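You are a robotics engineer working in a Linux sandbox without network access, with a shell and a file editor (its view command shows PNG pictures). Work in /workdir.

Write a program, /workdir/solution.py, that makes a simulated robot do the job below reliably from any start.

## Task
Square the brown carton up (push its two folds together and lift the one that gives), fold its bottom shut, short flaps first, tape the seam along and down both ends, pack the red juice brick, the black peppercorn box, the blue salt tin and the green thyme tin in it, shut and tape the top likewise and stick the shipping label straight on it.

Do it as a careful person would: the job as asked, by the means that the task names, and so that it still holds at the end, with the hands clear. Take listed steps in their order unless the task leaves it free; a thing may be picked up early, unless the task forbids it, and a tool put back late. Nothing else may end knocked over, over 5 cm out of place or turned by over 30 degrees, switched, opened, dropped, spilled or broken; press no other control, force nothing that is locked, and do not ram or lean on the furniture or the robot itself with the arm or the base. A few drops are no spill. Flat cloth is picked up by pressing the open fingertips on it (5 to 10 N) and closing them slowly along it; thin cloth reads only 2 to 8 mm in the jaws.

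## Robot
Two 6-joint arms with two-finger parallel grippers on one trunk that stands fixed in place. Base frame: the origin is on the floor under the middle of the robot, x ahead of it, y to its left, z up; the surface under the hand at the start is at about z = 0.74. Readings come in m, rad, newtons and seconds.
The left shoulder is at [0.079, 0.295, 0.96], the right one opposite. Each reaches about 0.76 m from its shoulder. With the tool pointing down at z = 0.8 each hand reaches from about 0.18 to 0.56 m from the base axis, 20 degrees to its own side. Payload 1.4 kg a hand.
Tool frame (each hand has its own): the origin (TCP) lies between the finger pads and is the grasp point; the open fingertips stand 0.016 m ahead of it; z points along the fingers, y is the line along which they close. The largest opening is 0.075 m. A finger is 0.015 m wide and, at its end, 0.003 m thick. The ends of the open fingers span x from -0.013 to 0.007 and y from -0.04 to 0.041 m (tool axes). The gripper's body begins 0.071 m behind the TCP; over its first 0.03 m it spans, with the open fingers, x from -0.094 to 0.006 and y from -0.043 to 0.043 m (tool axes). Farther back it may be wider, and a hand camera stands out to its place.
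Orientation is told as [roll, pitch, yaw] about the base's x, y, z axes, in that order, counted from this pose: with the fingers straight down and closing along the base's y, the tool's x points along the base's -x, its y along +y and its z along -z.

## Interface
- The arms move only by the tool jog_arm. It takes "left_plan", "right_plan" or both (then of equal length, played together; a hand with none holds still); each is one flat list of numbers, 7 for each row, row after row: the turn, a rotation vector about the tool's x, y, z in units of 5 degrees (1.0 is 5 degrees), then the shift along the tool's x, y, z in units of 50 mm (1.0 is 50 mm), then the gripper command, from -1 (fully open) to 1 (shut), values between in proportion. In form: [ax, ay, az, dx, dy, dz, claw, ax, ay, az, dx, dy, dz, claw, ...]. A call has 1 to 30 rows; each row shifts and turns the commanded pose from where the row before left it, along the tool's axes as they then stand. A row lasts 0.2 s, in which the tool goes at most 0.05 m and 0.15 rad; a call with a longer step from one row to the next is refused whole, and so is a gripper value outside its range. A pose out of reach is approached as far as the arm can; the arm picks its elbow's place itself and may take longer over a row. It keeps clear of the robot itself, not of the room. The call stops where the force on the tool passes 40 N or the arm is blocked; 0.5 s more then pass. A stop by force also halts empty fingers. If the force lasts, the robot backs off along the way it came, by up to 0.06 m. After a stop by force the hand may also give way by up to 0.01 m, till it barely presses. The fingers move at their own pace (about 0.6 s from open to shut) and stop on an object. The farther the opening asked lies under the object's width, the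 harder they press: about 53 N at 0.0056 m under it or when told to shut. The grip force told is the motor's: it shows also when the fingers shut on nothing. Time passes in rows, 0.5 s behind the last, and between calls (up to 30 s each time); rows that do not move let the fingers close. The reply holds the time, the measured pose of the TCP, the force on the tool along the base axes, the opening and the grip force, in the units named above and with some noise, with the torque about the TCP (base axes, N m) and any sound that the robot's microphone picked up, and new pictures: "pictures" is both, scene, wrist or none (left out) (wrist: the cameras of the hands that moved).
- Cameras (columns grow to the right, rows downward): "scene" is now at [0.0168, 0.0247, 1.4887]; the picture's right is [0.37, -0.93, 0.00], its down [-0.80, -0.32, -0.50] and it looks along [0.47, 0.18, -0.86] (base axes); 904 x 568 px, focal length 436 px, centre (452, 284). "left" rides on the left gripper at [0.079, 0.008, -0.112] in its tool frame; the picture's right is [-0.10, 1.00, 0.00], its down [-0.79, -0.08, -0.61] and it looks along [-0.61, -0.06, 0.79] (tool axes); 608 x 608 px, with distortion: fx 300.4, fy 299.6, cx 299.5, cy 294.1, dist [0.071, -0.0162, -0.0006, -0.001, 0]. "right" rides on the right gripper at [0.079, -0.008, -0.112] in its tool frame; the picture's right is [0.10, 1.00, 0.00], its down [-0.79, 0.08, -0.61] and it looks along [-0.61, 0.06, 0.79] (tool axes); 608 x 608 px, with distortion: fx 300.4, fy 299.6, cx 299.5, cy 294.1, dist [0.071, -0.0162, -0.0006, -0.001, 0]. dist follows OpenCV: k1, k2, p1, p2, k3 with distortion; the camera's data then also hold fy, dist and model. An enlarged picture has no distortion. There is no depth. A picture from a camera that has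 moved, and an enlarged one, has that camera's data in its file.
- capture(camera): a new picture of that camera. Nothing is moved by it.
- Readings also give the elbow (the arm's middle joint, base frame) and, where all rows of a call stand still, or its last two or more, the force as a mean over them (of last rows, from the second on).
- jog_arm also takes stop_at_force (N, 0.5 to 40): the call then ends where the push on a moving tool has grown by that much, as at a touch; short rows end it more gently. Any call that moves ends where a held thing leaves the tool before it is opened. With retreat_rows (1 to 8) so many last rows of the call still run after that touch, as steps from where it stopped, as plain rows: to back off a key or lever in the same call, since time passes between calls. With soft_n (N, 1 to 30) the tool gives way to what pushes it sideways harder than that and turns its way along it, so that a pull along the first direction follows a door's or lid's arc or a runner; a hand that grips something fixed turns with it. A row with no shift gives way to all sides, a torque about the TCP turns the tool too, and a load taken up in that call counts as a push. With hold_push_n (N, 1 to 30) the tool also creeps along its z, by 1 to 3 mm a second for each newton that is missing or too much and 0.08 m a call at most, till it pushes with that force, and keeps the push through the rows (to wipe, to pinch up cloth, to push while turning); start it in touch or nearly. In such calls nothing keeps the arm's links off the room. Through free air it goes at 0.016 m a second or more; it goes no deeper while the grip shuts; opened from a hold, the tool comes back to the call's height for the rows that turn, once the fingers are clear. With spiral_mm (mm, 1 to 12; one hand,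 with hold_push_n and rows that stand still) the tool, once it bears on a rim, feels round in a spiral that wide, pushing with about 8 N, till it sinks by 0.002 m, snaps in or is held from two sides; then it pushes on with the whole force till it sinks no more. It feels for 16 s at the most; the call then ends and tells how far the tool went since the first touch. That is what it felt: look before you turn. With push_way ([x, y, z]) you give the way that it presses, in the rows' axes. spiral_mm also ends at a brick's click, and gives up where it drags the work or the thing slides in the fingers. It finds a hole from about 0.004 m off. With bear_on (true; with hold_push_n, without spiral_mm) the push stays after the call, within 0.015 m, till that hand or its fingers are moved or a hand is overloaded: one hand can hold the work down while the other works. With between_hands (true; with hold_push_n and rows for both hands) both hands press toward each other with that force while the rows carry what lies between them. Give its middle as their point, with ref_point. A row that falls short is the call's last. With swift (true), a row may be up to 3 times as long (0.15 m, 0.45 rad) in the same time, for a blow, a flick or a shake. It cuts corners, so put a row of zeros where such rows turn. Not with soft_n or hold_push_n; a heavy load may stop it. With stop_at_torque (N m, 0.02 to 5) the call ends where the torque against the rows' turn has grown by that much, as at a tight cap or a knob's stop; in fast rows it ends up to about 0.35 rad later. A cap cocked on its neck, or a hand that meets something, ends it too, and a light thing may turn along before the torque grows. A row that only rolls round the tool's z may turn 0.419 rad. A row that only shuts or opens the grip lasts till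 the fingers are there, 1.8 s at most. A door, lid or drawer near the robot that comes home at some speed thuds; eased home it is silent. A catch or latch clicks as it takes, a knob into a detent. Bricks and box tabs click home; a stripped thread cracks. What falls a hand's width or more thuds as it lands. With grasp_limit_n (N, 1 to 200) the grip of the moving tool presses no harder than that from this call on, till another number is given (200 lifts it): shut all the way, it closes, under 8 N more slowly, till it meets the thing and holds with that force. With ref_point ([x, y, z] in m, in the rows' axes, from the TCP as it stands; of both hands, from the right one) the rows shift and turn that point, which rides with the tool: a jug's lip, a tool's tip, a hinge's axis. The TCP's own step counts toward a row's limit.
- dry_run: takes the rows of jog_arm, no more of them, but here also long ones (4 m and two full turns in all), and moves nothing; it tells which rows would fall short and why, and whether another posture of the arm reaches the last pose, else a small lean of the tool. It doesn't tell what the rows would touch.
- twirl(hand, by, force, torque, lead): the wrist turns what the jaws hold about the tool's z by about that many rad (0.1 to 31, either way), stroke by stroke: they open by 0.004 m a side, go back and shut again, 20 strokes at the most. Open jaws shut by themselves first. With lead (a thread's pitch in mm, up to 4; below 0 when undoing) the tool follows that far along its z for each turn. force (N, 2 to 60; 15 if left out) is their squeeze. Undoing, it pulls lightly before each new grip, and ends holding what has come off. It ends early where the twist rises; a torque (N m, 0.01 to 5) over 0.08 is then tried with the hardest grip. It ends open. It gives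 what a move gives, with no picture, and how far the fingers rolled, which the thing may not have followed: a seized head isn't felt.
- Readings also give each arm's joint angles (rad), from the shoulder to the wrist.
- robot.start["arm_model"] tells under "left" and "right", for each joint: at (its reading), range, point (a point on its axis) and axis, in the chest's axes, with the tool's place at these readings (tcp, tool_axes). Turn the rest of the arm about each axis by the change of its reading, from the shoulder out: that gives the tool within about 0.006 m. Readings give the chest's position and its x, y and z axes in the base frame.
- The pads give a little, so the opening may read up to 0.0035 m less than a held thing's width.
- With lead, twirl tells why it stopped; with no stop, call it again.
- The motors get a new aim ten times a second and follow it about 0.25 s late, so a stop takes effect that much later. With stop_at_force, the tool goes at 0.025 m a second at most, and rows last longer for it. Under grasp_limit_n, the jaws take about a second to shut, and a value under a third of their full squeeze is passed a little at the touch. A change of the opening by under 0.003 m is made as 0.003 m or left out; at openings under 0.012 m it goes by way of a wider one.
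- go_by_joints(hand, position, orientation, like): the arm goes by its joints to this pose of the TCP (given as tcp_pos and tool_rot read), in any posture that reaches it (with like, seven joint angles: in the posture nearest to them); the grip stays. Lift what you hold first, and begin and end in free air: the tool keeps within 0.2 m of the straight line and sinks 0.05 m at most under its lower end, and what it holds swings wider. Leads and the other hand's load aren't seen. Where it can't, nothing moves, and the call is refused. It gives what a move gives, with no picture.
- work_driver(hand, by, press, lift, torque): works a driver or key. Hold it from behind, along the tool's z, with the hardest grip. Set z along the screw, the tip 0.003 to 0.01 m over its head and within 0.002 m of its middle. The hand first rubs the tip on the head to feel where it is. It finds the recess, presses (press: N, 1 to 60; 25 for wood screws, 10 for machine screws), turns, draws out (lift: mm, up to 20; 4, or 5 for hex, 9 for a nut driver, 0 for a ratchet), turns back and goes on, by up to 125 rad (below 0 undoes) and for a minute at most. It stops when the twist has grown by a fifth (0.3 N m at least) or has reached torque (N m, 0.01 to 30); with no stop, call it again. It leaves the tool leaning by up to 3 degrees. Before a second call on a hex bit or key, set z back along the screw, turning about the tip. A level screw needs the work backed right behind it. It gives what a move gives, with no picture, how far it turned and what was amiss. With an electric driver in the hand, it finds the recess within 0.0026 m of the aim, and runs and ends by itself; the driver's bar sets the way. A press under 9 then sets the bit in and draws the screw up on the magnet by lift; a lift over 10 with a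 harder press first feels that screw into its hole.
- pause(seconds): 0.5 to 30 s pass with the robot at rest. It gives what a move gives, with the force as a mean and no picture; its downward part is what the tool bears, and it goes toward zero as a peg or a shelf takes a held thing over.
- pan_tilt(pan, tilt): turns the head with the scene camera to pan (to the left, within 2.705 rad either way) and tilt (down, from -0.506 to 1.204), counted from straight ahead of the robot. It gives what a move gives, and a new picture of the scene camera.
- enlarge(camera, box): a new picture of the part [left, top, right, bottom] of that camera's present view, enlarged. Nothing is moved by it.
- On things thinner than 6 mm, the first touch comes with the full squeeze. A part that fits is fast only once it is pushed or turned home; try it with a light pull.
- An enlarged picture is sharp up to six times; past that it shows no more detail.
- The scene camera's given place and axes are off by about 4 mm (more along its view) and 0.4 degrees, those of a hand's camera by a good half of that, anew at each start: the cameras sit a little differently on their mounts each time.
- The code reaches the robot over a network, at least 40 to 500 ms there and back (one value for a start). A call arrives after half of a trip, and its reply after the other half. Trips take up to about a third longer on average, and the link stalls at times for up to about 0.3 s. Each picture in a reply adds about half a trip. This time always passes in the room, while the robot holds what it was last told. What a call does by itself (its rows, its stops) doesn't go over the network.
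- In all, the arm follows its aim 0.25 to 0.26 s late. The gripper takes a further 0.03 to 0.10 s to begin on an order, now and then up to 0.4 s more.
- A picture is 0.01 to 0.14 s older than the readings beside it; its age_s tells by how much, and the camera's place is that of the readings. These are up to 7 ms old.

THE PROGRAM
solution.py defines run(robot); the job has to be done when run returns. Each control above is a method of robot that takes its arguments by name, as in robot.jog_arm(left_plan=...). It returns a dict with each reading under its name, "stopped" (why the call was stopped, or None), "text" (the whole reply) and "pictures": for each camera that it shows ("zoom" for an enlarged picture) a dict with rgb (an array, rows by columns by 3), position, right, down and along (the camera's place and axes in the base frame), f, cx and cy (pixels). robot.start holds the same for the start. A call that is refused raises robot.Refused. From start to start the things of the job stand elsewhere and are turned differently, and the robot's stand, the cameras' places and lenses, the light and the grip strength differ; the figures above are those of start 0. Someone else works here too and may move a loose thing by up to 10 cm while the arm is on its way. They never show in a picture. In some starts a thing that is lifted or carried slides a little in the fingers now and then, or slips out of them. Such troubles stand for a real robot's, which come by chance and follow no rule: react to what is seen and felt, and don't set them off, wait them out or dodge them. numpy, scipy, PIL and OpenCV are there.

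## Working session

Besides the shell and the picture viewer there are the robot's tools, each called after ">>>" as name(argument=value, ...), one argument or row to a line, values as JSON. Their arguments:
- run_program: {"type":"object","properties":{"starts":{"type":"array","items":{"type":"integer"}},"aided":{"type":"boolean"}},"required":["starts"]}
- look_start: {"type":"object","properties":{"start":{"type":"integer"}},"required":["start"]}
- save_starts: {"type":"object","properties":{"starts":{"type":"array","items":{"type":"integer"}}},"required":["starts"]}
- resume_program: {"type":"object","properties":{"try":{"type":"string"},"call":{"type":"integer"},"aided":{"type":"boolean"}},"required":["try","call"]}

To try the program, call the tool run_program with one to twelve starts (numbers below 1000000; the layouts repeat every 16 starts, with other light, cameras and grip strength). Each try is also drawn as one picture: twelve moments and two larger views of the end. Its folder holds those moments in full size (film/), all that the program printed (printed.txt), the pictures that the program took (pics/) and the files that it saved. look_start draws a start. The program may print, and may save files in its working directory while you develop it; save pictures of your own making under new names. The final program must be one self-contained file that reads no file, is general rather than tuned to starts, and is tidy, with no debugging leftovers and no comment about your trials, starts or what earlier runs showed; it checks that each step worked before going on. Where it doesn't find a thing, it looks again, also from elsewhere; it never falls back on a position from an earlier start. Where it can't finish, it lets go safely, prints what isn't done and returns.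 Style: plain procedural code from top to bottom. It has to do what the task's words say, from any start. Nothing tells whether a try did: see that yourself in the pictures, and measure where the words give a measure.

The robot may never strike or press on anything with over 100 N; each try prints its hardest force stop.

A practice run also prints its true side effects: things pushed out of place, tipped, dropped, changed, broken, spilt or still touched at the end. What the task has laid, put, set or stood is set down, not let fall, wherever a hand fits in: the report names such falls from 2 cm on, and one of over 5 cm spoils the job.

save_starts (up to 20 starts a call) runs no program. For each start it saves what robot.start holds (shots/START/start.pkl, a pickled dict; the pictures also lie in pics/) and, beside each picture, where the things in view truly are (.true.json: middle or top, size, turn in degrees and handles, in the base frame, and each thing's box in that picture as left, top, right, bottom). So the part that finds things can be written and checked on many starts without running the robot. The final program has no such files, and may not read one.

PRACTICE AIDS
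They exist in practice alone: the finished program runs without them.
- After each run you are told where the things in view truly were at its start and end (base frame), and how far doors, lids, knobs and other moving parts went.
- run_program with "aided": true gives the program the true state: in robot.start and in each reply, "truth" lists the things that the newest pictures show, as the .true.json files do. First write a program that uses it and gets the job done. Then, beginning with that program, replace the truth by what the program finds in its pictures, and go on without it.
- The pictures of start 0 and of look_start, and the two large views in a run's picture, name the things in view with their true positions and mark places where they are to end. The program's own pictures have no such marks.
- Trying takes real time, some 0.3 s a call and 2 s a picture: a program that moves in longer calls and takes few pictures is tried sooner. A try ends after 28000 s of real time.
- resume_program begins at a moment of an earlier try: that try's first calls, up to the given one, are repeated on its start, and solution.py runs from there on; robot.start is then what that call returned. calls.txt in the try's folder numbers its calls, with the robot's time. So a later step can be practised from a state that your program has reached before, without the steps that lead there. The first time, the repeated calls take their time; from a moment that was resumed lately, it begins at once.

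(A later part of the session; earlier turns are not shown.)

>>> run_program(
  starts=[194,200,201,210,216,217,232,233,192,195,197,203],
  aided=true,
)

```text
start 194: the program ran to its end; ended at 1984 s after 1140 calls; force stops 1, the hardest at 40 N; side effects: none; picture: runs/120_start194/film.png
truly, at the start (base frame, m): brown carton middle [0.368, -0.245, 0.742], turned -166.0 degrees; red juice brick middle [0.421, -0.031, 0.758], turned -65.0 degrees; brown carton inside top [0.357, -0.199, 0.818], turned -166.0 degrees; black peppercorn box middle [0.576, -0.089, 0.755], turned -54.0 degrees; blue salt tin middle [0.504, -0.121, 0.76], turned 34.0 degrees; green thyme tin middle [0.653, -0.038, 0.759], turned 104.0 degrees; shipping label middle [0.627, -0.218, 0.815], turned -128.0 degrees; brown carton front bottom flap middle [0.346, -0.156, 0.742], turned to 0.0 degrees (shut 90.0, open 0.0); brown carton left bottom flap middle [0.376, -0.153, 0.748], turned to 0.0 degrees (shut 90.0, open 0.0); brown carton back wall middle [0.222, -0.28, 0.751], turned to 178.0 degrees (shut 90.0, open 0.0); brown carton back top flap middle [0.243, -0.369, 0.751], turned to 0.0 degrees (shut 90.0, open 0.0); brown carton back bottom flap middle [0.2, -0.191, 0.751], turned to 0.0 degrees (shut 90.0, open 0.0); brown carton left wall middle [0.397, -0.238, 0.748], turned to 2.0 degrees (shut 90.0, open 0.0); brown carton front top flap middle [0.389, -0.334, 0.742], turned to 0.0 degrees (shut 90.0, open 0.0); brown carton right bottom flap middle [0.172, -0.202, 0.744], turned to -0.0 degrees (shut 90.0, open 0.0); brown carton left top flap middle [0.417, -0.323, 0.748], turned to 0.0 degrees (shut 90.0, open 0.0)
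truly, at the end (base frame, m): brown carton middle [0.469, -0.122, 0.795], turned -32.0 degrees; brown carton inside top [0.428, -0.186, 0.748], turned -32.0 degrees; blue salt tin middle [0.482, -0.176, 0.767], turned -26.0 degrees; shipping label middle [0.675, -0.212, 0.815], turned -119.0 degrees; brown carton back top flap middle [0.412, -0.222, 0.848], turned to 90.2 degrees (shut 90.0, open 0.0); brown carton left top flap middle [0.373, -0.15, 0.844], turned to 90.0 degrees (shut 90.0, open 0.0); brown carton back wall middle [0.392, -0.255, 0.795], turned to 92.6 degrees (shut 90.0, open 0.0); brown carton right top flap middle [0.488, -0.226, 0.844], turned to 90.0 degrees (shut 90.0, open 0.0); brown carton front top flap middle [0.448, -0.154, 0.848], turned to 90.3 degrees (shut 90.0, open 0.0); brown carton left wall middle [0.34, -0.131, 0.795], turned to 87.4 degrees (shut 90.0, open 0.0); brown carton right wall middle [0.521, -0.245, 0.795], turned to 87.4 degrees (shut 90.0, open 0.0); brown carton back bottom flap middle [0.412, -0.222, 0.742], turned to 90.0 degrees (shut 90.0, open 0.0); red tape gun middle [0.16, -0.555, 0.769], turned -43.0 degrees; leaflet middle [0.539, -0.584, 0.873], turned -138.0 degrees
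truly, parts that move: brown carton front bottom flap turns from 90 (shut) to 0 (open) degrees: 0 at the start, -3.6 to 90.3 on the way, 90 at the end; brown carton left bottom flap turns from 90 (shut) to 0 (open) degrees: 0 at the start, -0.2 to 97 on the way, 89.7 at the end; brown carton back wall turns from 90 (shut) to 0 (open) degrees: 178 at the start, 45 to 178 on the way, 92.6 at the end; brown carton back top flap turns from 90 (shut) to 0 (open) degrees: 0 at the start, -0.7 to 90.3 on the way, 90.2 at the end; brown carton back bottom flap turns from 90 (shut) to 0 (open) degrees: 0 at the start, -88.6 to 90.3 on the way, 90 at the end; brown carton left wall turns from 90 (shut) to 0 (open) degrees: 2 at the start, 2 to 135 on the way, 87.4 at the end; brown carton front top flap turns from 90 (shut) to 0 (open) degrees: 0 at the start, -92.9 to 90.3 on the way, 90.3 at the end; brown carton right bottom flap turns from 90 (shut) to 0 (open) degrees: -0 at the start, -0 to 96.1 on the way, 89.7 at the end
Stopped, as the label has stayed on its feeder. Not done: sticking the label on.

start 200: the program ran to its end; ended at 2343 s after 1448 calls; force stops 0; side effects: none; picture: runs/120_start200/film.png
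truly, at the start (base frame, m): brown carton middle [0.251, -0.18, 0.742], turned -135.0 degrees; red juice brick middle [0.415, -0.086, 0.758], turned 83.0 degrees; brown carton inside top [0.218, -0.147, 0.818], turned -135.0 degrees; black peppercorn box middle [0.42, 0.15, 0.755], turned -49.0 degrees; blue salt tin middle [0.529, -0.017, 0.76], turned 35.0 degrees; green thyme tin middle [0.366, -0.004, 0.759], turned -91.0 degrees; shipping label middle [0.495, -0.141, 0.815], turned -135.0 degrees; brown carton left top flap middle [0.334, -0.221, 0.748], turned to 0.0 degrees (shut 90.0, open 0.0); brown carton front top flap middle [0.316, -0.245, 0.742], turned to 0.0 degrees (shut 90.0, open 0.0); brown carton left bottom flap middle [0.21, -0.097, 0.748], turned to 0.0 degrees (shut 90.0, open 0.0); brown carton back top flap middle [0.21, -0.351, 0.751], turned to 0.0 degrees (shut 90.0, open 0.0); brown carton left wall middle [0.272, -0.159, 0.748], turned to 2.0 degrees (shut 90.0, open 0.0); brown carton back wall middle [0.145, -0.286, 0.751], turned to 178.0 degrees (shut 90.0, open 0.0); brown carton front bottom flap middle [0.186, -0.116, 0.742], turned to 0.0 degrees (shut 90.0, open 0.0); brown carton back bottom flap middle [0.08, -0.222, 0.751], turned to 0.0 degrees (shut 90.0, open 0.0); label feeder middle [0.513, -0.16, 0.777], turned -135.0 degrees
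truly, at the end (base frame, m): brown carton middle [0.477, 0.103, 0.795], turned -38.0 degrees; red juice brick middle [0.407, 0.093, 0.765], turned -37.0 degrees; brown carton inside top [0.431, 0.043, 0.748], turned -38.0 degrees; black peppercorn box middle [0.409, 0.009, 0.76], turned 140.0 degrees; green thyme tin middle [0.408, 0.082, 0.802], turned -11.0 degrees; shipping label middle [0.516, -0.186, 0.815], turned -179.0 degrees; leaflet middle [0.458, -0.534, 0.873], turned -134.0 degrees
truly, parts that move: brown carton left top flap turns from 90 (shut) to 0 (open) degrees: 0 at the start, -109.9 to 98.6 on the way, 90 at the end; brown carton front top flap turns from 90 (shut) to 0 (open) degrees: 0 at the start, -92.1 to 90.3 on the way, 90.3 at the end; brown carton left bottom flap turns from 90 (shut) to 0 (open) degrees: 0 at the start, 0 to 95.7 on the way, 89.7 at the end; brown carton back top flap turns from 90 (shut) to 0 (open) degrees: 0 at the start, -2.9 to 90.3 on the way, 90.3 at the end; brown carton left wall turns from 90 (shut) to 0 (open) degrees: 2 at the start, 2 to 135 on the way, 89.7 at the end; brown carton back wall turns from 90 (shut) to 0 (open) degrees: 178 at the start, 45 to 178 on the way, 90.3 at the end; brown carton front bottom flap turns from 90 (shut) to 0 (open) degrees: 0 at the start, -3.8 to 90.3 on the way, 90 at the end; brown carton back bottom flap turns from 90 (shut) to 0 (open) degrees: 0 at the start, -88.9 to 90.3 on the way, 90 at the end
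Stopped, as the hands cannot reach that. Not done: sticking the label on.

start 201: the program ran to its end; ended at 732 s after 507 calls; force stops 0; side effects: none; picture: runs/120_start201/film.png
truly, at the start (base frame, m): brown carton middle [0.251, -0.18, 0.742], turned -135.0 degrees; red juice brick middle [0.53, 0.056, 0.758], turned -106.0 degrees; brown carton inside top [0.218, -0.147, 0.818], turned -135.0 degrees; black peppercorn box middle [0.285, 0.013, 0.755], turned 167.0 degrees; blue salt tin middle [0.408, 0.167, 0.76], turned 38.0 degrees; green thyme tin middle [0.431, -0.234, 0.759], turned 127.0 degrees; shipping label middle [0.495, -0.142, 0.815], turned -135.0 degrees; brown carton left bottom flap middle [0.21, -0.097, 0.748], turned to 0.0 degrees (shut 90.0, open 0.0); brown carton left top flap middle [0.334, -0.221, 0.748], turned to 0.0 degrees (shut 90.0, open 0.0); brown carton front bottom flap middle [0.186, -0.116, 0.742], turned to 0.0 degrees (shut 90.0, open 0.0); brown carton front top flap middle [0.316, -0.245, 0.742], turned to 0.0 degrees (shut 90.0, open 0.0); brown carton left wall middle [0.272, -0.159, 0.748], turned to 2.0 degrees (shut 90.0, open 0.0); brown carton back top flap middle [0.21, -0.351, 0.751], turned to 0.0 degrees (shut 90.0, open 0.0); label feeder middle [0.513, -0.16, 0.777], turned -135.0 degrees; brown carton back wall middle [0.145, -0.286, 0.751], turned to 178.0 degrees (shut 90.0, open 0.0); brown carton back bottom flap middle [0.08, -0.222, 0.751], turned to 0.0 degrees (shut 90.0, open 0.0)
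truly, at the end (base frame, m): brown carton middle [0.309, -0.087, 0.742], turned -120.0 degrees; red juice brick middle [0.27, -0.76, 0.758], turned 115.0 degrees; brown carton inside top [0.268, -0.064, 0.818], turned -120.0 degrees; black peppercorn box middle [0.415, 0.156, 0.755], turned 125.0 degrees; blue salt tin middle [0.185, -0.566, 0.76], turned -6.0 degrees; green thyme tin middle [0.171, -0.725, 0.759], turned 151.0 degrees; shipping label middle [0.25, -0.46, 0.815], turned -129.0 degrees; label feeder middle [0.27, -0.477, 0.777], turned -129.0 degrees; leaflet middle [0.455, -0.533, 0.873], turned -135.0 degrees; brown carton back top flap middle [0.313, -0.263, 0.751], turned to 0.5 degrees (shut 90.0, open 0.0); brown carton back wall middle [0.234, -0.217, 0.751], turned to 178.0 degrees (shut 90.0, open 0.0)
truly, parts that move: brown carton left bottom flap turns from 90 (shut) to 0 (open) degrees: 0 at the start, 0 to 0.4 on the way, 0.4 at the end; brown carton left top flap turns from 90 (shut) to 0 (open) degrees: 0 at the start, 0 to 0 on the way, 0 at the end; brown carton front bottom flap turns from 90 (shut) to 0 (open) degrees: 0 at the start, 0 to 0 on the way, 0 at the end; brown carton front top flap turns from 90 (shut) to 0 (open) degrees: 0 at the start, 0 to 0 on the way, 0 at the end; brown carton left wall turns from 90 (shut) to 0 (open) degrees: 2 at the start, 2 to 2 on the way, 2 at the end; brown carton back top flap turns from 90 (shut) to 0 (open) degrees: 0 at the start, 0 to 0.6 on the way, 0.5 at the end; brown carton back wall turns from 90 (shut) to 0 (open) degrees: 178 at the start, 178 to 178 on the way, 178 at the end; brown carton back bottom flap turns from 90 (shut) to 0 (open) degrees: 0 at the start, 0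 to 0 on the way, 0 at the end
Stopped, as out of reach. Not done: squaring the carton up, standing it bottom up, folding the bottom, taping the bottom, turning the carton over, packing, folding the top, taping the top, putting the gun back, putting the feeder back, sticking the label on.

start 210: the program ran to its end; ended at 1936 s after 1116 calls; force stops 0; side effects: none; picture: runs/120_start210/film.png
truly, at the start (base frame, m): brown carton middle [0.368, -0.245, 0.742], turned -166.0 degrees; red juice brick middle [0.421, -0.031, 0.758], turned -65.0 degrees; brown carton inside top [0.357, -0.199, 0.818], turned -166.0 degrees; black peppercorn box middle [0.576, -0.088, 0.755], turned -53.0 degrees; blue salt tin middle [0.504, -0.12, 0.76], turned 34.0 degrees; green thyme tin middle [0.653, -0.038, 0.759], turned 104.0 degrees; shipping label middle [0.627, -0.218, 0.815], turned -128.0 degrees; brown carton back wall middle [0.222, -0.28, 0.751], turned to 178.0 degrees (shut 90.0, open 0.0); brown carton back top flap middle [0.243, -0.369, 0.751], turned to 0.0 degrees (shut 90.0, open 0.0); brown carton back bottom flap middle [0.2, -0.191, 0.751], turned to 0.0 degrees (shut 90.0, open 0.0); brown carton left wall middle [0.397, -0.238, 0.748], turned to 2.0 degrees (shut 90.0, open 0.0); brown carton front top flap middle [0.389, -0.334, 0.742], turned to 0.0 degrees (shut 90.0, open 0.0); brown carton right bottom flap middle [0.172, -0.202, 0.744], turned to -0.0 degrees (shut 90.0, open 0.0); brown carton left top flap middle [0.417, -0.323, 0.748], turned to 0.0 degrees (shut 90.0, open 0.0); brown carton front bottom flap middle [0.346, -0.156, 0.742], turned to 0.0 degrees (shut 90.0, open 0.0); brown carton left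 bottom flap middle [0.376, -0.153, 0.748], turned to 0.0 degrees (shut 90.0, open 0.0)
truly, at the end (base frame, m): brown carton middle [0.445, 0.041, 0.795], turned -26.0 degrees; red juice brick middle [0.38, 0.021, 0.765], turned -27.0 degrees; brown carton inside top [0.412, -0.027, 0.748], turned -26.0 degrees; black peppercorn box middle [0.223, -0.179, 0.755], turned -156.0 degrees; blue salt tin middle [0.276, -0.765, 0.76], turned 8.0 degrees; green thyme tin middle [0.067, -0.587, 0.759], turned 35.0 degrees; shipping label middle [0.668, -0.217, 0.815], turned -123.0 degrees; brown carton back top flap middle [0.384, -0.099, 0.886], turned to 0.9 degrees (shut 90.0, open 0.0); red tape gun middle [0.131, -0.503, 0.769], turned 4.0 degrees
truly, parts that move: brown carton back wall turns from 90 (shut) to 0 (open) degrees: 178 at the start, 45 to 178 on the way, 92.6 at the end; brown carton back top flap turns from 90 (shut) to 0 (open) degrees: 0 at the start, -0.5 to 2.3 on the way, 0.9 at the end; brown carton back bottom flap turns from 90 (shut) to 0 (open) degrees: 0 at the start, -89.5 to 90.3 on the way, 90 at the end; brown carton left wall turns from 90 (shut) to 0 (open) degrees: 2 at the start, 2 to 135 on the way, 87.4 at the end; brown carton front top flap turns from 90 (shut) to 0 (open) degrees: 0 at the start, -93.7 to 2.9 on the way, -46.5 at the end; brown carton right bottom flap turns from 90 (shut) to 0 (open) degrees: -0 at the start, -0 to 96.6 on the way, 89.7 at the end; brown carton left top flap turns from 90 (shut) to 0 (open) degrees: 0 at the start, -114.3 to 0 on the way, -47 at the end; brown carton front bottom flap turns from 90 (shut) to 0 (open) degrees: 0 at the start, -6.1 to 90.3 on the way, 90 at the end
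Stopped, as there is no free spot for the black peppercorn box. Not done: packing, folding the top, taping the top, putting the gun back, putting the feeder back, sticking the label on.

start 216: the program ran to its end; ended at 624 s after 377 calls; force stops 0; side effects: none; picture: runs/120_start216/film.png
truly, at the start (base frame, m): brown carton middle [0.251, -0.18, 0.742], turned -135.0 degrees; red juice brick middle [0.415, -0.086, 0.758], turned 83.0 degrees; brown carton inside top [0.218, -0.147, 0.818], turned -135.0 degrees; black peppercorn box middle [0.42, 0.15, 0.755], turned -49.0 degrees; blue salt tin middle [0.529, -0.017, 0.76], turned 35.0 degrees; green thyme tin middle [0.366, -0.004, 0.759], turned -91.0 degrees; shipping label middle [0.495, -0.142, 0.815], turned -135.0 degrees; brown carton left bottom flap middle [0.21, -0.097, 0.748], turned to 0.0 degrees (shut 90.0, open 0.0); brown carton front bottom flap middle [0.186, -0.116, 0.742], turned to 0.0 degrees (shut 90.0, open 0.0); brown carton left wall middle [0.272, -0.159, 0.748], turned to 2.0 degrees (shut 90.0, open 0.0); brown carton left top flap middle [0.334, -0.221, 0.748], turned to 0.0 degrees (shut 90.0, open 0.0); brown carton front top flap middle [0.316, -0.245, 0.742], turned to 0.0 degrees (shut 90.0, open 0.0); brown carton back top flap middle [0.21, -0.351, 0.751], turned to 0.0 degrees (shut 90.0, open 0.0); brown carton back wall middle [0.145, -0.286, 0.751], turned to 178.0 degrees (shut 90.0, open 0.0); brown carton back bottom flap middle [0.08, -0.222, 0.751], turned to 0.0 degrees (shut 90.0, open 0.0); label feeder middle [0.513, -0.16, 0.777], turned -135.0 degrees
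truly, at the end (base frame, m): brown carton middle [0.251, -0.18, 0.742], turned -135.0 degrees; red juice brick middle [0.206, -0.694, 0.758], turned -104.0 degrees; brown carton inside top [0.218, -0.147, 0.818], turned -135.0 degrees; black peppercorn box middle [0.277, 0.013, 0.755], turned -19.0 degrees; blue salt tin middle [0.293, -0.777, 0.76], turned -9.0 degrees; green thyme tin middle [0.205, -0.798, 0.759], turned 75.0 degrees; shipping label middle [0.232, -0.476, 0.815], turned -124.0 degrees; leaflet middle [0.455, -0.533, 0.873], turned -135.0 degrees; label feeder middle [0.253, -0.491, 0.777], turned -124.0 degrees; brown carton back top flap middle [0.21, -0.351, 0.751], turned to 0.0 degrees (shut 90.0, open 0.0); brown carton front top flap middle [0.316, -0.245, 0.742], turned to 0.0 degrees (shut 90.0, open 0.0); brown carton left top flap middle [0.334, -0.221, 0.748], turned to 0.0 degrees (shut 90.0, open 0.0); brown carton back wall middle [0.145, -0.286, 0.751], turned to 178.0 degrees (shut 90.0, open 0.0)
truly, parts that move: brown carton left bottom flap turns from 90 (shut) to 0 (open) degrees: 0 at the start, 0 to 0 on the way, 0 at the end; brown carton front bottom flap turns from 90 (shut) to 0 (open) degrees: 0 at the start, 0 to 0 on the way, 0 at the end; brown carton left wall turns from 90 (shut) to 0 (open) degrees: 2 at the start, 2 to 2 on the way, 2 at the end; brown carton left top flap turns from 90 (shut) to 0 (open) degrees: 0 at the start, 0 to 0 on the way, 0 at the end; brown carton front top flap turns from 90 (shut) to 0 (open) degrees: 0 at the start, 0 to 0 on the way, 0 at the end; brown carton back top flap turns from 90 (shut) to 0 (open) degrees: 0 at the start, 0 to 0 on the way, 0 at the end; brown carton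 back wall turns from 90 (shut) to 0 (open) degrees: 178 at the start, 178 to 178 on the way, 178 at the end; brown carton back bottom flap turns from 90 (shut) to 0 (open) degrees: 0 at the start, 0 to 0 on the way, 0 at the end
Stopped, as out of reach. Not done: making room, squaring the carton up, standing it bottom up, folding the bottom, taping the bottom, turning the carton over, packing, folding the top, taping the top, putting the gun back, putting the feeder back, sticking the label on.

start 217: the program ran to its end; ended at 2224 s after 1196 calls; force stops 0; side effects: none; picture: runs/120_start217/film.png
truly, at the start (base frame, m): brown carton middle [0.251, -0.18, 0.742], turned -135.0 degrees; red juice brick middle [0.53, 0.056, 0.758], turned -106.0 degrees; brown carton inside top [0.218, -0.147, 0.818], turned -135.0 degrees; black peppercorn box middle [0.285, 0.013, 0.755], turned 167.0 degrees; blue salt tin middle [0.408, 0.167, 0.76], turned 38.0 degrees; green thyme tin middle [0.431, -0.234, 0.759], turned 127.0 degrees; shipping label middle [0.495, -0.142, 0.815], turned -135.0 degrees; brown carton left bottom flap middle [0.21, -0.097, 0.748], turned to 0.0 degrees (shut 90.0, open 0.0); brown carton left top flap middle [0.334, -0.221, 0.748], turned to 0.0 degrees (shut 90.0, open 0.0); brown carton front bottom flap middle [0.186, -0.116, 0.742], turned to 0.0 degrees (shut 90.0, open 0.0); brown carton front top flap middle [0.316, -0.245, 0.742], turned to 0.0 degrees (shut 90.0, open 0.0); brown carton left wall middle [0.272, -0.159, 0.748], turned to 2.0 degrees (shut 90.0, open 0.0); brown carton back top flap middle [0.21, -0.351, 0.751], turned to 0.0 degrees (shut 90.0, open 0.0); brown carton back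 wall middle [0.145, -0.286, 0.751], turned to 178.0 degrees (shut 90.0, open 0.0); label feeder middle [0.513, -0.16, 0.777], turned -135.0 degrees; brown carton back bottom flap middle [0.08, -0.222, 0.751], turned to 0.0 degrees (shut 90.0, open 0.0)
truly, at the end (base frame, m): brown carton middle [0.485, 0.034, 0.795], turned -36.0 degrees; black peppercorn box middle [0.378, -0.03, 0.762], turned 145.0 degrees; green thyme tin middle [0.435, -0.074, 0.765], turned 121.0 degrees; shipping label middle [0.255, -0.462, 0.815], turned -122.0 degrees; label feeder middle [0.277, -0.476, 0.777], turned -122.0 degrees; leaflet middle [0.456, -0.533, 0.873], turned -135.0 degrees
truly, parts that move: brown carton left bottom flap turns from 90 (shut) to 0 (open) degrees: 0 at the start, -3.6 to 94.8 on the way, 89.7 at the end; brown carton left top flap turns from 90 (shut) to 0 (open) degrees: 0 at the start, -108 to 101.9 on the way, 90 at the end; brown carton front bottom flap turns from 90 (shut) to 0 (open) degrees: 0 at the start, -3 to 90.3 on the way, 90 at the end; brown carton front top flap turns from 90 (shut) to 0 (open) degrees: 0 at the start, -93.3 to 90.3 on the way, 90.2 at the end; brown carton left wall turns from 90 (shut) to 0 (open) degrees: 2 at the start, 2 to 135 on the way, 89.2 at the end; brown carton back top flap turns from 90 (shut) to 0 (open) degrees: 0 at the start, -1.4 to 90.3 on the way, 90.3 at the end; brown carton back wall turns from 90 (shut) to 0 (open) degrees: 178 at the start, 45 to 178 on the way, 90.8 at the end; brown carton back bottom flap turns from 90 (shut) to 0 (open) degrees: 0 at the start, -88.1 to 90.3 on the way, 90 at the end
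Stopped, as out of reach. Not done: taping the top, putting the gun back, putting the feeder back, sticking the label on.

start 232: the program ran to its end; ended at 865 s after 531 calls; force stops 0; side effects: none; picture: runs/120_start232/film.png
truly, at the start (base frame, m): brown carton middle [0.251, -0.18, 0.742], turned -135.0 degrees; red juice brick middle [0.415, -0.086, 0.758], turned 83.0 degrees; brown carton inside top [0.218, -0.147, 0.818], turned -135.0 degrees; black peppercorn box middle [0.42, 0.15, 0.755], turned -49.0 degrees; blue salt tin middle [0.529, -0.017, 0.76], turned 35.0 degrees; green thyme tin middle [0.366, -0.004, 0.759], turned -91.0 degrees; shipping label middle [0.495, -0.142, 0.815], turned -135.0 degrees; brown carton left top flap middle [0.334, -0.221, 0.748], turned to 0.0 degrees (shut 90.0, open 0.0); brown carton front top flap middle [0.316, -0.245, 0.742], turned to 0.0 degrees (shut 90.0, open 0.0); brown carton left bottom flap middle [0.21, -0.097, 0.748], turned to 0.0 degrees (shut 90.0, open 0.0); brown carton back top flap middle [0.21, -0.351, 0.751], turned to 0.0 degrees (shut 90.0, open 0.0); brown carton left wall middle [0.272, -0.159, 0.748], turned to 2.0 degrees (shut 90.0, open 0.0); brown carton front bottom flap middle [0.186, -0.116, 0.742], turned to 0.0 degrees (shut 90.0, open 0.0); brown carton back wall middle [0.145, -0.286, 0.751], turned to 178.0 degrees (shut 90.0, open 0.0); brown carton back bottom flap middle [0.08, -0.222, 0.751], turned to 0.0 degrees (shut 90.0, open 0.0); label feeder middle [0.513, -0.16, 0.777], turned -135.0 degrees
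truly, at the end (base frame, m): brown carton middle [0.25, -0.18, 0.742], turned -135.0 degrees; red juice brick middle [0.183, -0.711, 0.758], turned -107.0 degrees; brown carton inside top [0.217, -0.147, 0.818], turned -135.0 degrees; black peppercorn box middle [0.42, 0.15, 0.755], turned -49.0 degrees; blue salt tin middle [0.255, -0.812, 0.76], turned -14.0 degrees; green thyme tin middle [0.366, -0.002, 0.759], turned -90.0 degrees; shipping label middle [0.261, -0.454, 0.815], turned -101.0 degrees; label feeder middle [0.287, -0.459, 0.777], turned -101.0 degrees; leaflet middle [0.459, -0.537, 0.873], turned -134.0 degrees; brown carton back top flap middle [0.207, -0.35, 0.751], turned to 0.0 degrees (shut 90.0, open 0.0); brown carton front top flap middle [0.314, -0.245, 0.742], turned to -0.0 degrees (shut 90.0, open 0.0); brown carton left top flap middle [0.333, -0.221, 0.748], turned to 0.0 degrees (shut 90.0, open 0.0); brown carton back wall middle [0.143, -0.285, 0.751], turned to 178.0 degrees (shut 90.0, open 0.0)
truly, parts that move: brown carton left top flap turns from 90 (shut) to 0 (open) degrees: 0 at the start, 0 to 0 on the way, 0 at the end; brown carton front top flap turns from 90 (shut) to 0 (open) degrees: 0 at the start, 0 to 0 on the way, -0 at the end; brown carton left bottom flap turns from 90 (shut) to 0 (open) degrees: 0 at the start, 0 to 0 on the way, 0 at the end; brown carton back top flap turns from 90 (shut) to 0 (open) degrees: 0 at the start, 0 to 0 on the way, 0 at the end; brown carton left wall turns from 90 (shut) to 0 (open) degrees: 2 at the start, 2 to 2 on the way, 2 at the end; brown carton front bottom flap turns from 90 (shut) to 0 (open) degrees: 0 at the start, 0 to 0 on the way, 0 at the end; brown carton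 back wall turns from 90 (shut) to 0 (open) degrees: 178 at the start, 178 to 178 on the way, 178 at the end; brown carton back bottom flap turns from 90 (shut) to 0 (open) degrees: 0 at the start, 0 to 0 on the way, 0 at the end
Stopped, as the label's feeder does not slide. Not done: making room, squaring the carton up, standing it bottom up, folding the bottom, taping the bottom, turning the carton over, packing, folding the top, taping the top, putting the gun back, putting the feeder back, sticking the label on.

start 233: the program ran to its end; ended at 1435 s after 795 calls; force stops 0; side effects: none; picture: runs/120_start233/film.png
truly, at the start (base frame, m): brown carton middle [0.251, -0.18, 0.742], turned -135.0 degrees; red juice brick middle [0.53, 0.056, 0.758], turned -106.0 degrees; brown carton inside top [0.218, -0.147, 0.818], turned -135.0 degrees; black peppercorn box middle [0.285, 0.013, 0.755], turned 167.0 degrees; blue salt tin middle [0.408, 0.167, 0.76], turned 38.0 degrees; green thyme tin middle [0.431, -0.234, 0.759], turned 127.0 degrees; shipping label middle [0.495, -0.142, 0.815], turned -135.0 degrees; brown carton left bottom flap middle [0.21, -0.097, 0.748], turned to 0.0 degrees (shut 90.0, open 0.0); brown carton left top flap middle [0.334, -0.221, 0.748], turned to 0.0 degrees (shut 90.0, open 0.0); brown carton front top flap middle [0.316, -0.245, 0.742], turned to 0.0 degrees (shut 90.0, open 0.0); brown carton left wall middle [0.272, -0.159, 0.748], turned to 2.0 degrees (shut 90.0, open 0.0); brown carton front bottom flap middle [0.186, -0.116, 0.742], turned to 0.0 degrees (shut 90.0, open 0.0); brown carton back top flap middle [0.21, -0.351, 0.751], turned to 0.0 degrees (shut 90.0, open 0.0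); brown carton back wall middle [0.145, -0.286, 0.751], turned to 178.0 degrees (shut 90.0, open 0.0); label feeder middle [0.513, -0.16, 0.777], turned -135.0 degrees; brown carton back bottom flap middle [0.08, -0.222, 0.751], turned to 0.0 degrees (shut 90.0, open 0.0)
truly, at the end (base frame, m): brown carton middle [0.407, -0.115, 0.795], turned 154.0 degrees; red juice brick middle [0.275, -0.762, 0.758], turned 115.0 degrees; brown carton inside top [0.441, -0.046, 0.748], turned 154.0 degrees; black peppercorn box middle [0.186, -0.679, 0.755], turned 75.0 degrees; blue salt tin middle [0.616, -0.281, 0.76], turned 64.0 degrees; green thyme tin middle [0.151, -0.534, 0.759], turned 177.0 degrees; shipping label middle [0.276, -0.422, 0.815], turned -132.0 degrees; label feeder middle [0.295, -0.439, 0.777], turned -132.0 degrees; brown carton front top flap middle [0.408, -0.115, 0.886], turned to 0.6 degrees (shut 90.0, open 0.0); leaflet middle [0.455, -0.533, 0.873], turned -135.0 degrees
truly, parts that move: brown carton left bottom flap turns from 90 (shut) to 0 (open) degrees: 0 at the start, -6.3 to 97.9 on the way, 89.9 at the end; brown carton left top flap turns from 90 (shut) to 0 (open) degrees: 0 at the start, -5.2 to 1.2 on the way, -0.8 at the end; brown carton front top flap turns from 90 (shut) to 0 (open) degrees: 0 at the start, -0.7 to 3 on the way, 0.6 at the end; brown carton left wall turns from 90 (shut) to 0 (open) degrees: 2 at the start, 2 to 135 on the way, 87.5 at the end; brown carton front bottom flap turns from 90 (shut) to 0 (open) degrees: 0 at the start, -2.4 to 90.3 on the way, 90.2 at the end; brown carton back top flap turns from 90 (shut) to 0 (open) degrees: 0 at the start, -2.3 to 2 on the way, 1 at the end; brown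 carton back wall turns from 90 (shut) to 0 (open) degrees: 178 at the start, 45 to 178 on the way, 92.5 at the end; brown carton back bottom flap turns from 90 (shut) to 0 (open) degrees: 0 at the start, -88.6 to 90.3 on the way, 90.2 at the end
Stopped, as the hands cannot reach that. Not done: packing, folding the top, taping the top, putting the gun back, putting the feeder back, sticking the label on.

start 192: the program ran to its end; ended at 1749 s after 929 calls; force stops 0; side effects: none; picture: runs/120_start192/film.png
truly, at the start (base frame, m): brown carton middle [0.449, -0.025, 0.742], turned -124.0 degrees; red juice brick middle [0.367, 0.168, 0.758], turned -97.0 degrees; brown carton inside top [0.41, 0.001, 0.818], turned -124.0 degrees; black peppercorn box middle [0.488, 0.368, 0.755], turned 29.0 degrees; blue salt tin middle [0.378, 0.344, 0.76], turned 135.0 degrees; green thyme tin middle [0.45, 0.18, 0.759], turned -50.0 degrees; shipping label middle [0.592, 0.208, 0.815], turned -95.0 degrees; brown carton back bottom flap middle [0.289, -0.098, 0.751], turned to 0.0 degrees (shut 90.0, open 0.0); brown carton right bottom flap middle [0.276, -0.125, 0.744], turned to -0.0 degrees (shut 90.0, open 0.0); brown carton back wall middle [0.365, -0.149, 0.751], turned to 178.0 degrees (shut 90.0, open 0.0); brown carton front bottom flap middle [0.373, 0.026, 0.742], turned to 0.0 degrees (shut 90.0, open 0.0); brown carton left bottom flap middle [0.394, 0.049, 0.748], turned to 0.0 degrees (shut 90.0, open 0.0); brown carton left wall middle [0.466, 0.0, 0.748], turned to 2.0 degrees (shut 90.0, open 0.0); brown carton back top flap middle [0.441, -0.2, 0.751], turned to 0.0 degrees (shut 90.0, open 0.0); brown carton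 front top flap middle [0.525, -0.076, 0.742], turned to 0.0 degrees (shut 90.0, open 0.0); brown carton left top flap middle [0.538, -0.049, 0.748], turned to 0.0 degrees (shut 90.0, open 0.0)
truly, at the end (base frame, m): brown carton middle [0.408, -0.086, 0.795], turned 149.0 degrees; red juice brick middle [0.432, 0.027, 0.765], turned 139.0 degrees; black peppercorn box middle [0.387, -0.022, 0.762], turned -30.0 degrees; blue salt tin middle [0.497, -0.003, 0.767], turned 104.0 degrees; green thyme tin middle [0.452, -0.056, 0.765], turned -83.0 degrees; shipping label middle [0.475, 0.001, 0.85], turned -121.0 degrees; red tape gun middle [0.443, -0.329, 0.769], turned 10.0 degrees; purple shallot pot middle [0.3, -0.57, 0.76], turned 90.0 degrees; blue thyme pot middle [0.375, -0.57, 0.76], turned 90.0 degrees
truly, parts that move: brown carton back bottom flap turns from 90 (shut) to 0 (open) degrees: 0 at the start, -88.1 to 90.3 on the way, 90 at the end; brown carton right bottom flap turns from 90 (shut) to 0 (open) degrees: -0 at the start, -0 to 96.6 on the way, 89.7 at the end; brown carton back wall turns from 90 (shut) to 0 (open) degrees: 178 at the start, 45 to 178 on the way, 92.6 at the end; brown carton front bottom flap turns from 90 (shut) to 0 (open) degrees: 0 at the start, -1.6 to 90.3 on the way, 90 at the end; brown carton left bottom flap turns from 90 (shut) to 0 (open) degrees: 0 at the start, 0 to 105.7 on the way, 89.7 at the end; brown carton left wall turns from 90 (shut) to 0 (open) degrees: 2 at the start, 2 to 135 on the way, 87.4 at the end; brown carton back top flap turns from 90 (shut) to 0 (open) degrees: 0 at the start, -95.7 to 90.3 on the way, 90.2 at the end; brown carton front top flap turns from 90 (shut) to 0 (open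) degrees: 0 at the start, 0 to 90.3 on the way, 90.2 at the end

start 195: the program ran to its end; ended at 1734 s after 906 calls; force stops 0; side effects: none; picture: runs/120_start195/film.png
truly, at the start (base frame, m): brown carton middle [0.394, -0.03, 0.742], turned 7.0 degrees; red juice brick middle [0.422, 0.218, 0.758], turned 29.0 degrees; brown carton inside top [0.399, -0.077, 0.818], turned 7.0 degrees; black peppercorn box middle [0.312, 0.229, 0.755], turned -145.0 degrees; blue salt tin middle [0.491, 0.33, 0.76], turned -139.0 degrees; green thyme tin middle [0.337, 0.319, 0.759], turned -91.0 degrees; shipping label middle [0.535, 0.189, 0.815], turned -89.0 degrees; brown carton left wall middle [0.364, -0.034, 0.748], turned to 2.0 degrees (shut 90.0, open 0.0); brown carton left top flap middle [0.354, 0.053, 0.748], turned to 0.0 degrees (shut 90.0, open 0.0); brown carton left bottom flap middle [0.374, -0.121, 0.748], turned to 0.0 degrees (shut 90.0, open 0.0); brown carton front top flap middle [0.383, 0.06, 0.742], turned to 0.0 degrees (shut 90.0, open 0.0); brown carton front bottom flap middle [0.404, -0.121, 0.742], turned to 0.0 degrees (shut 90.0, open 0.0); brown carton back wall middle [0.543, -0.013, 0.751], turned to 178.0 degrees (shut 90.0, open 0.0); brown carton back top flap middle [0.532, 0.078, 0.751], turned to 0.0 degrees (shut 90.0, open 0.0); brown carton back bottom flap middle [0.553, -0.104, 0.751], turned to 0.0 degrees (shut 90.0, open 0.0); label feeder middle [0.561, 0.189, 0.777], turned -89.0 degrees
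truly, at the end (base frame, m): brown carton middle [0.396, -0.095, 0.795], turned 145.0 degrees; black peppercorn box middle [0.372, -0.026, 0.762], turned 134.0 degrees; green thyme tin middle [0.452, -0.074, 0.766], turned -124.0 degrees; shipping label middle [0.464, -0.015, 0.85], turned -125.0 degrees; red tape gun middle [0.448, -0.28, 0.769], turned 6.0 degrees; purple shallot pot middle [0.3, -0.57, 0.76], turned 90.0 degrees; blue thyme pot middle [0.375, -0.57, 0.76], turned 90.0 degrees
truly, parts that move: brown carton left wall turns from 90 (shut) to 0 (open) degrees: 2 at the start, 2 to 135 on the way, 87.6 at the end; brown carton left top flap turns from 90 (shut) to 0 (open) degrees: 0 at the start, -4.6 to 95.6 on the way, 89.9 at the end; brown carton left bottom flap turns from 90 (shut) to 0 (open) degrees: 0 at the start, -5.7 to 101.2 on the way, 89.7 at the end; brown carton front top flap turns from 90 (shut) to 0 (open) degrees: 0 at the start, 0 to 90.3 on the way, 90.2 at the end; brown carton front bottom flap turns from 90 (shut) to 0 (open) degrees: 0 at the start, -5.3 to 90.3 on the way, 90 at the end; brown carton back wall turns from 90 (shut) to 0 (open) degrees: 178 at the start, 45 to 178 on the way, 92.4 at the end; brown carton back top flap turns from 90 (shut) to 0 (open) degrees: 0 at the start, -94.6 to 90.3 on the way, 90.2 at the end; brown carton back bottom flap turns from 90 (shut) to 0 (open) degrees: 0 at the start, -88.6 to 90.3 on the way, 90 at the end

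start 197: the program ran to its end; ended at 1712 s after 1056 calls; force stops 1, the hardest at 40 N; side effects: none; picture: runs/120_start197/film.png
truly, at the start (base frame, m): brown carton middle [0.355, 0.0, 0.742], turned -90.0 degrees; red juice brick middle [0.269, 0.156, 0.758], turned -179.0 degrees; brown carton inside top [0.308, 0.0, 0.818], turned -90.0 degrees; black peppercorn box middle [0.411, 0.278, 0.755], turned 103.0 degrees; blue salt tin middle [0.408, 0.142, 0.76], turned 12.0 degrees; green thyme tin middle [0.258, 0.366, 0.759], turned -17.0 degrees; shipping label middle [0.5, 0.2, 0.815], turned -90.0 degrees; brown carton left bottom flap middle [0.268, 0.03, 0.748], turned to 0.0 degrees (shut 90.0, open 0.0); brown carton front bottom flap middle [0.264, 0.0, 0.742], turned to 0.0 degrees (shut 90.0, open 0.0); brown carton left wall middle [0.355, 0.03, 0.748], turned to 2.0 degrees (shut 90.0, open 0.0); brown carton back bottom flap middle [0.264, -0.15, 0.751], turned to 0.0 degrees (shut 90.0, open 0.0); brown carton back wall middle [0.355, -0.15, 0.751], turned to 178.0 degrees (shut 90.0, open 0.0); brown carton left top flap middle [0.442, 0.03, 0.748], turned to 0.0 degrees (shut 90.0, open 0.0); brown carton front top flap middle [0.446, 0.0, 0.742], turned to 0.0 degrees (shut 90.0, open 0.0); brown carton back top flap middle [0.446, -0.15, 0.751], turned to 0.0 degrees (shut 90.0, open 0.0); label feeder middle [0.526, 0.2, 0.777], turned -90.0 degrees
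truly, at the end (base frame, m): brown carton middle [0.4, -0.092, 0.795], turned 150.0 degrees; green thyme tin middle [0.439, -0.034, 0.762], turned -59.0 degrees; shipping label middle [0.464, -0.006, 0.85], turned -120.0 degrees; red tape gun middle [0.402, -0.381, 0.769], turned 11.0 degrees; blue thyme pot middle [0.325, -0.57, 0.76], turned 90.0 degrees
truly, parts that move: brown carton left bottom flap turns from 90 (shut) to 0 (open) degrees: 0 at the start, 0 to 90 on the way, 89.7 at the end; brown carton front bottom flap turns from 90 (shut) to 0 (open) degrees: 0 at the start, -6 to 90.3 on the way, 90 at the end; brown carton left wall turns from 90 (shut) to 0 (open) degrees: 2 at the start, 2 to 135 on the way, 89.2 at the end; brown carton back bottom flap turns from 90 (shut) to 0 (open) degrees: 0 at the start, -91.5 to 90.3 on the way, 90 at the end; brown carton back wall turns from 90 (shut) to 0 (open) degrees: 178 at the start, 45 to 178 on the way, 90.8 at the end; brown carton left top flap turns from 90 (shut) to 0 (open) degrees: 0 at the start, -3 to 92.9 on the way, 89.9 at the end; brown carton front top flap turns from 90 (shut) to 0 (open) degrees: 0 at the start, 0 to 90.3 on the way, 90.2 at the end; brown carton back top flap turns from 90 (shut) to 0 (open) degrees: 0 at the start, -94.8 to 90.3 on the way, 90.2 at the end

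start 203: the program ran to its end; ended at 1663 s after 1010 calls; force stops 0; side effects: none; picture: runs/120_start203/film.png
truly, at the start (base frame, m): brown carton middle [0.405, 0.05, 0.742], turned -90.0 degrees; red juice brick middle [0.497, 0.362, 0.758], turned -11.0 degrees; brown carton inside top [0.358, 0.05, 0.818], turned -90.0 degrees; black peppercorn box middle [0.27, 0.383, 0.755], turned 103.0 degrees; blue salt tin middle [0.415, 0.213, 0.76], turned -22.0 degrees; green thyme tin middle [0.334, 0.237, 0.759], turned -35.0 degrees; shipping label middle [0.55, 0.25, 0.815], turned -90.0 degrees; brown carton front bottom flap middle [0.314, 0.05, 0.742], turned to 0.0 degrees (shut 90.0, open 0.0); brown carton left bottom flap middle [0.318, 0.08, 0.748], turned to 0.0 degrees (shut 90.0, open 0.0); brown carton back bottom flap middle [0.314, -0.1, 0.751], turned to 0.0 degrees (shut 90.0, open 0.0); brown carton left wall middle [0.405, 0.08, 0.748], turned to 2.0 degrees (shut 90.0, open 0.0); brown carton back wall middle [0.405, -0.1, 0.751], turned to 178.0 degrees (shut 90.0, open 0.0); brown carton left top flap middle [0.492, 0.08, 0.748], turned to 0.0 degrees (shut 90.0, open 0.0); brown carton front top flap middle [0.496, 0.05, 0.742], turned to 0.0 degrees (shut 90.0, open 0.0); brown carton back top flap middle [0.496, -0.1, 0.751], turned to 0.0 degrees (shut 90.0, open 0.0); label feeder middle [0.576, 0.25, 0.777], turned -90.0 degrees
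truly, at the end (base frame, m): brown carton middle [0.483, 0.028, 0.795], turned -35.0 degrees; green thyme tin middle [0.449, -0.078, 0.766], turned -59.0 degrees; shipping label middle [0.468, -0.019, 0.85], turned -125.0 degrees; purple shallot pot middle [0.3, -0.52, 0.76], turned 90.0 degrees; red tape gun middle [0.452, -0.332, 0.769], turned 10.0 degrees; blue thyme pot middle [0.375, -0.52, 0.76], turned 90.0 degrees; black vinegar pot middle [0.45, -0.52, 0.76], turned 90.0 degrees; brown carton back top flap middle [0.416, -0.066, 0.848], turned to 90.2 degrees (shut 90.0, open 0.0)
truly, parts that move: brown carton front bottom flap turns from 90 (shut) to 0 (open) degrees: 0 at the start, -7.6 to 90.3 on the way, 90 at the end; brown carton left bottom flap turns from 90 (shut) to 0 (open) degrees: 0 at the start, -0.3 to 98.6 on the way, 89.7 at the end; brown carton back bottom flap turns from 90 (shut) to 0 (open) degrees: 0 at the start, -87.3 to 90.3 on the way, 90 at the end; brown carton left wall turns from 90 (shut) to 0 (open) degrees: 2 at the start, 2 to 135 on the way, 89.8 at the end; brown carton back wall turns from 90 (shut) to 0 (open) degrees: 178 at the start, 45 to 178 on the way, 90.2 at the end; brown carton left top flap turns from 90 (shut) to 0 (open) degrees: 0 at the start, -111.5 to 108 on the way, 89.9 at the end; brown carton front top flap turns from 90 (shut) to 0 (open) degrees: 0 at the start, -88.7 to 90.3 on the way, 90.2 at the end; brown carton back top flap turns from 90 (shut) to 0 (open) degrees: 0 at the start, -1.6 to 90.3 on the way, 90.2 at the end
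```

```bash
cd /workdir && cp -r src old/src_120 && cat tr.sh && sh tr.sh 120 170
```

```text
# tr.sh run : troubles of each start, with the step they came in
for d in runs/$1_start*; do echo "${d##*start}: $(awk '/^BEGIN/{s=$2" "$3" "$4; sub(/ [0-9]+.*/,"",s)} /^STEP/{n[s]++} /^TROUBLE|^UNREACH/{t=$0; sub(/TROUBLE /,"",t); sub(/; the commanded.*/,"",t); sub(/stopped in row [0-9]* /,"",t); if(s!=p){printf "[%s] ",s;p=s}; printf "%d:%s| ", NR, substr(t,1,52)}' $d/log.txt | cut -c1-${2:-600})"; done
192: 
194: [taping the bottom] 877:the tape has torn| [taping the top] 1675:the hands cannot reach that| [sticking the label] 1966:(left hand): the force on the tool passed its limi
195: 
197: [squaring the carton] 309:(left hand): the force on the tool passed its limit | [taping the bottom] 751:the hands cannot reach that| [packing] 1268:the hands cannot reach
200: [making room] 497:the red juice brick is not in the hand| 624:(right hand): the arm was blocked (hand on something| 684:(right hand): the arm was blocked (hand on somethi
201: [making room] 554:(right hand): the arm was blocked (hand on something| 615:(right hand): the arm was blocked (hand on something| [squaring the carton] 1344:out of reach|
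203: [folding the bottom] 450:the flap is not in the hand| 554:the flap is not in the hand| [packing] 1157:the red juice brick is not in the hand| 
210: [squaring the carton] 510:the walls do not give| [taping the bottom] 1052:the tape does not take| 1187:the tape does not take| [packing] 1772:out of reach| 1833:there is 
216: [making room] 585:(right hand): the arm was blocked (hand on something| 644:(right hand): the arm was blocked (hand on something| 840:out of reach| 874:out of reach| 907:
217: [making room] 583:(right hand): the arm was blocked| 633:(right hand): the arm was blocked (hand on something| 688:(right hand): the arm was blocked (hand on something| 7
232: [making room] 1154:the label's feeder does not slide| 
233: [making room] 613:(right hand): the arm was blocked (hand on something| 767:the red juice brick does not lie as it did| 862:(right hand): the held thing left the tool| [p
```

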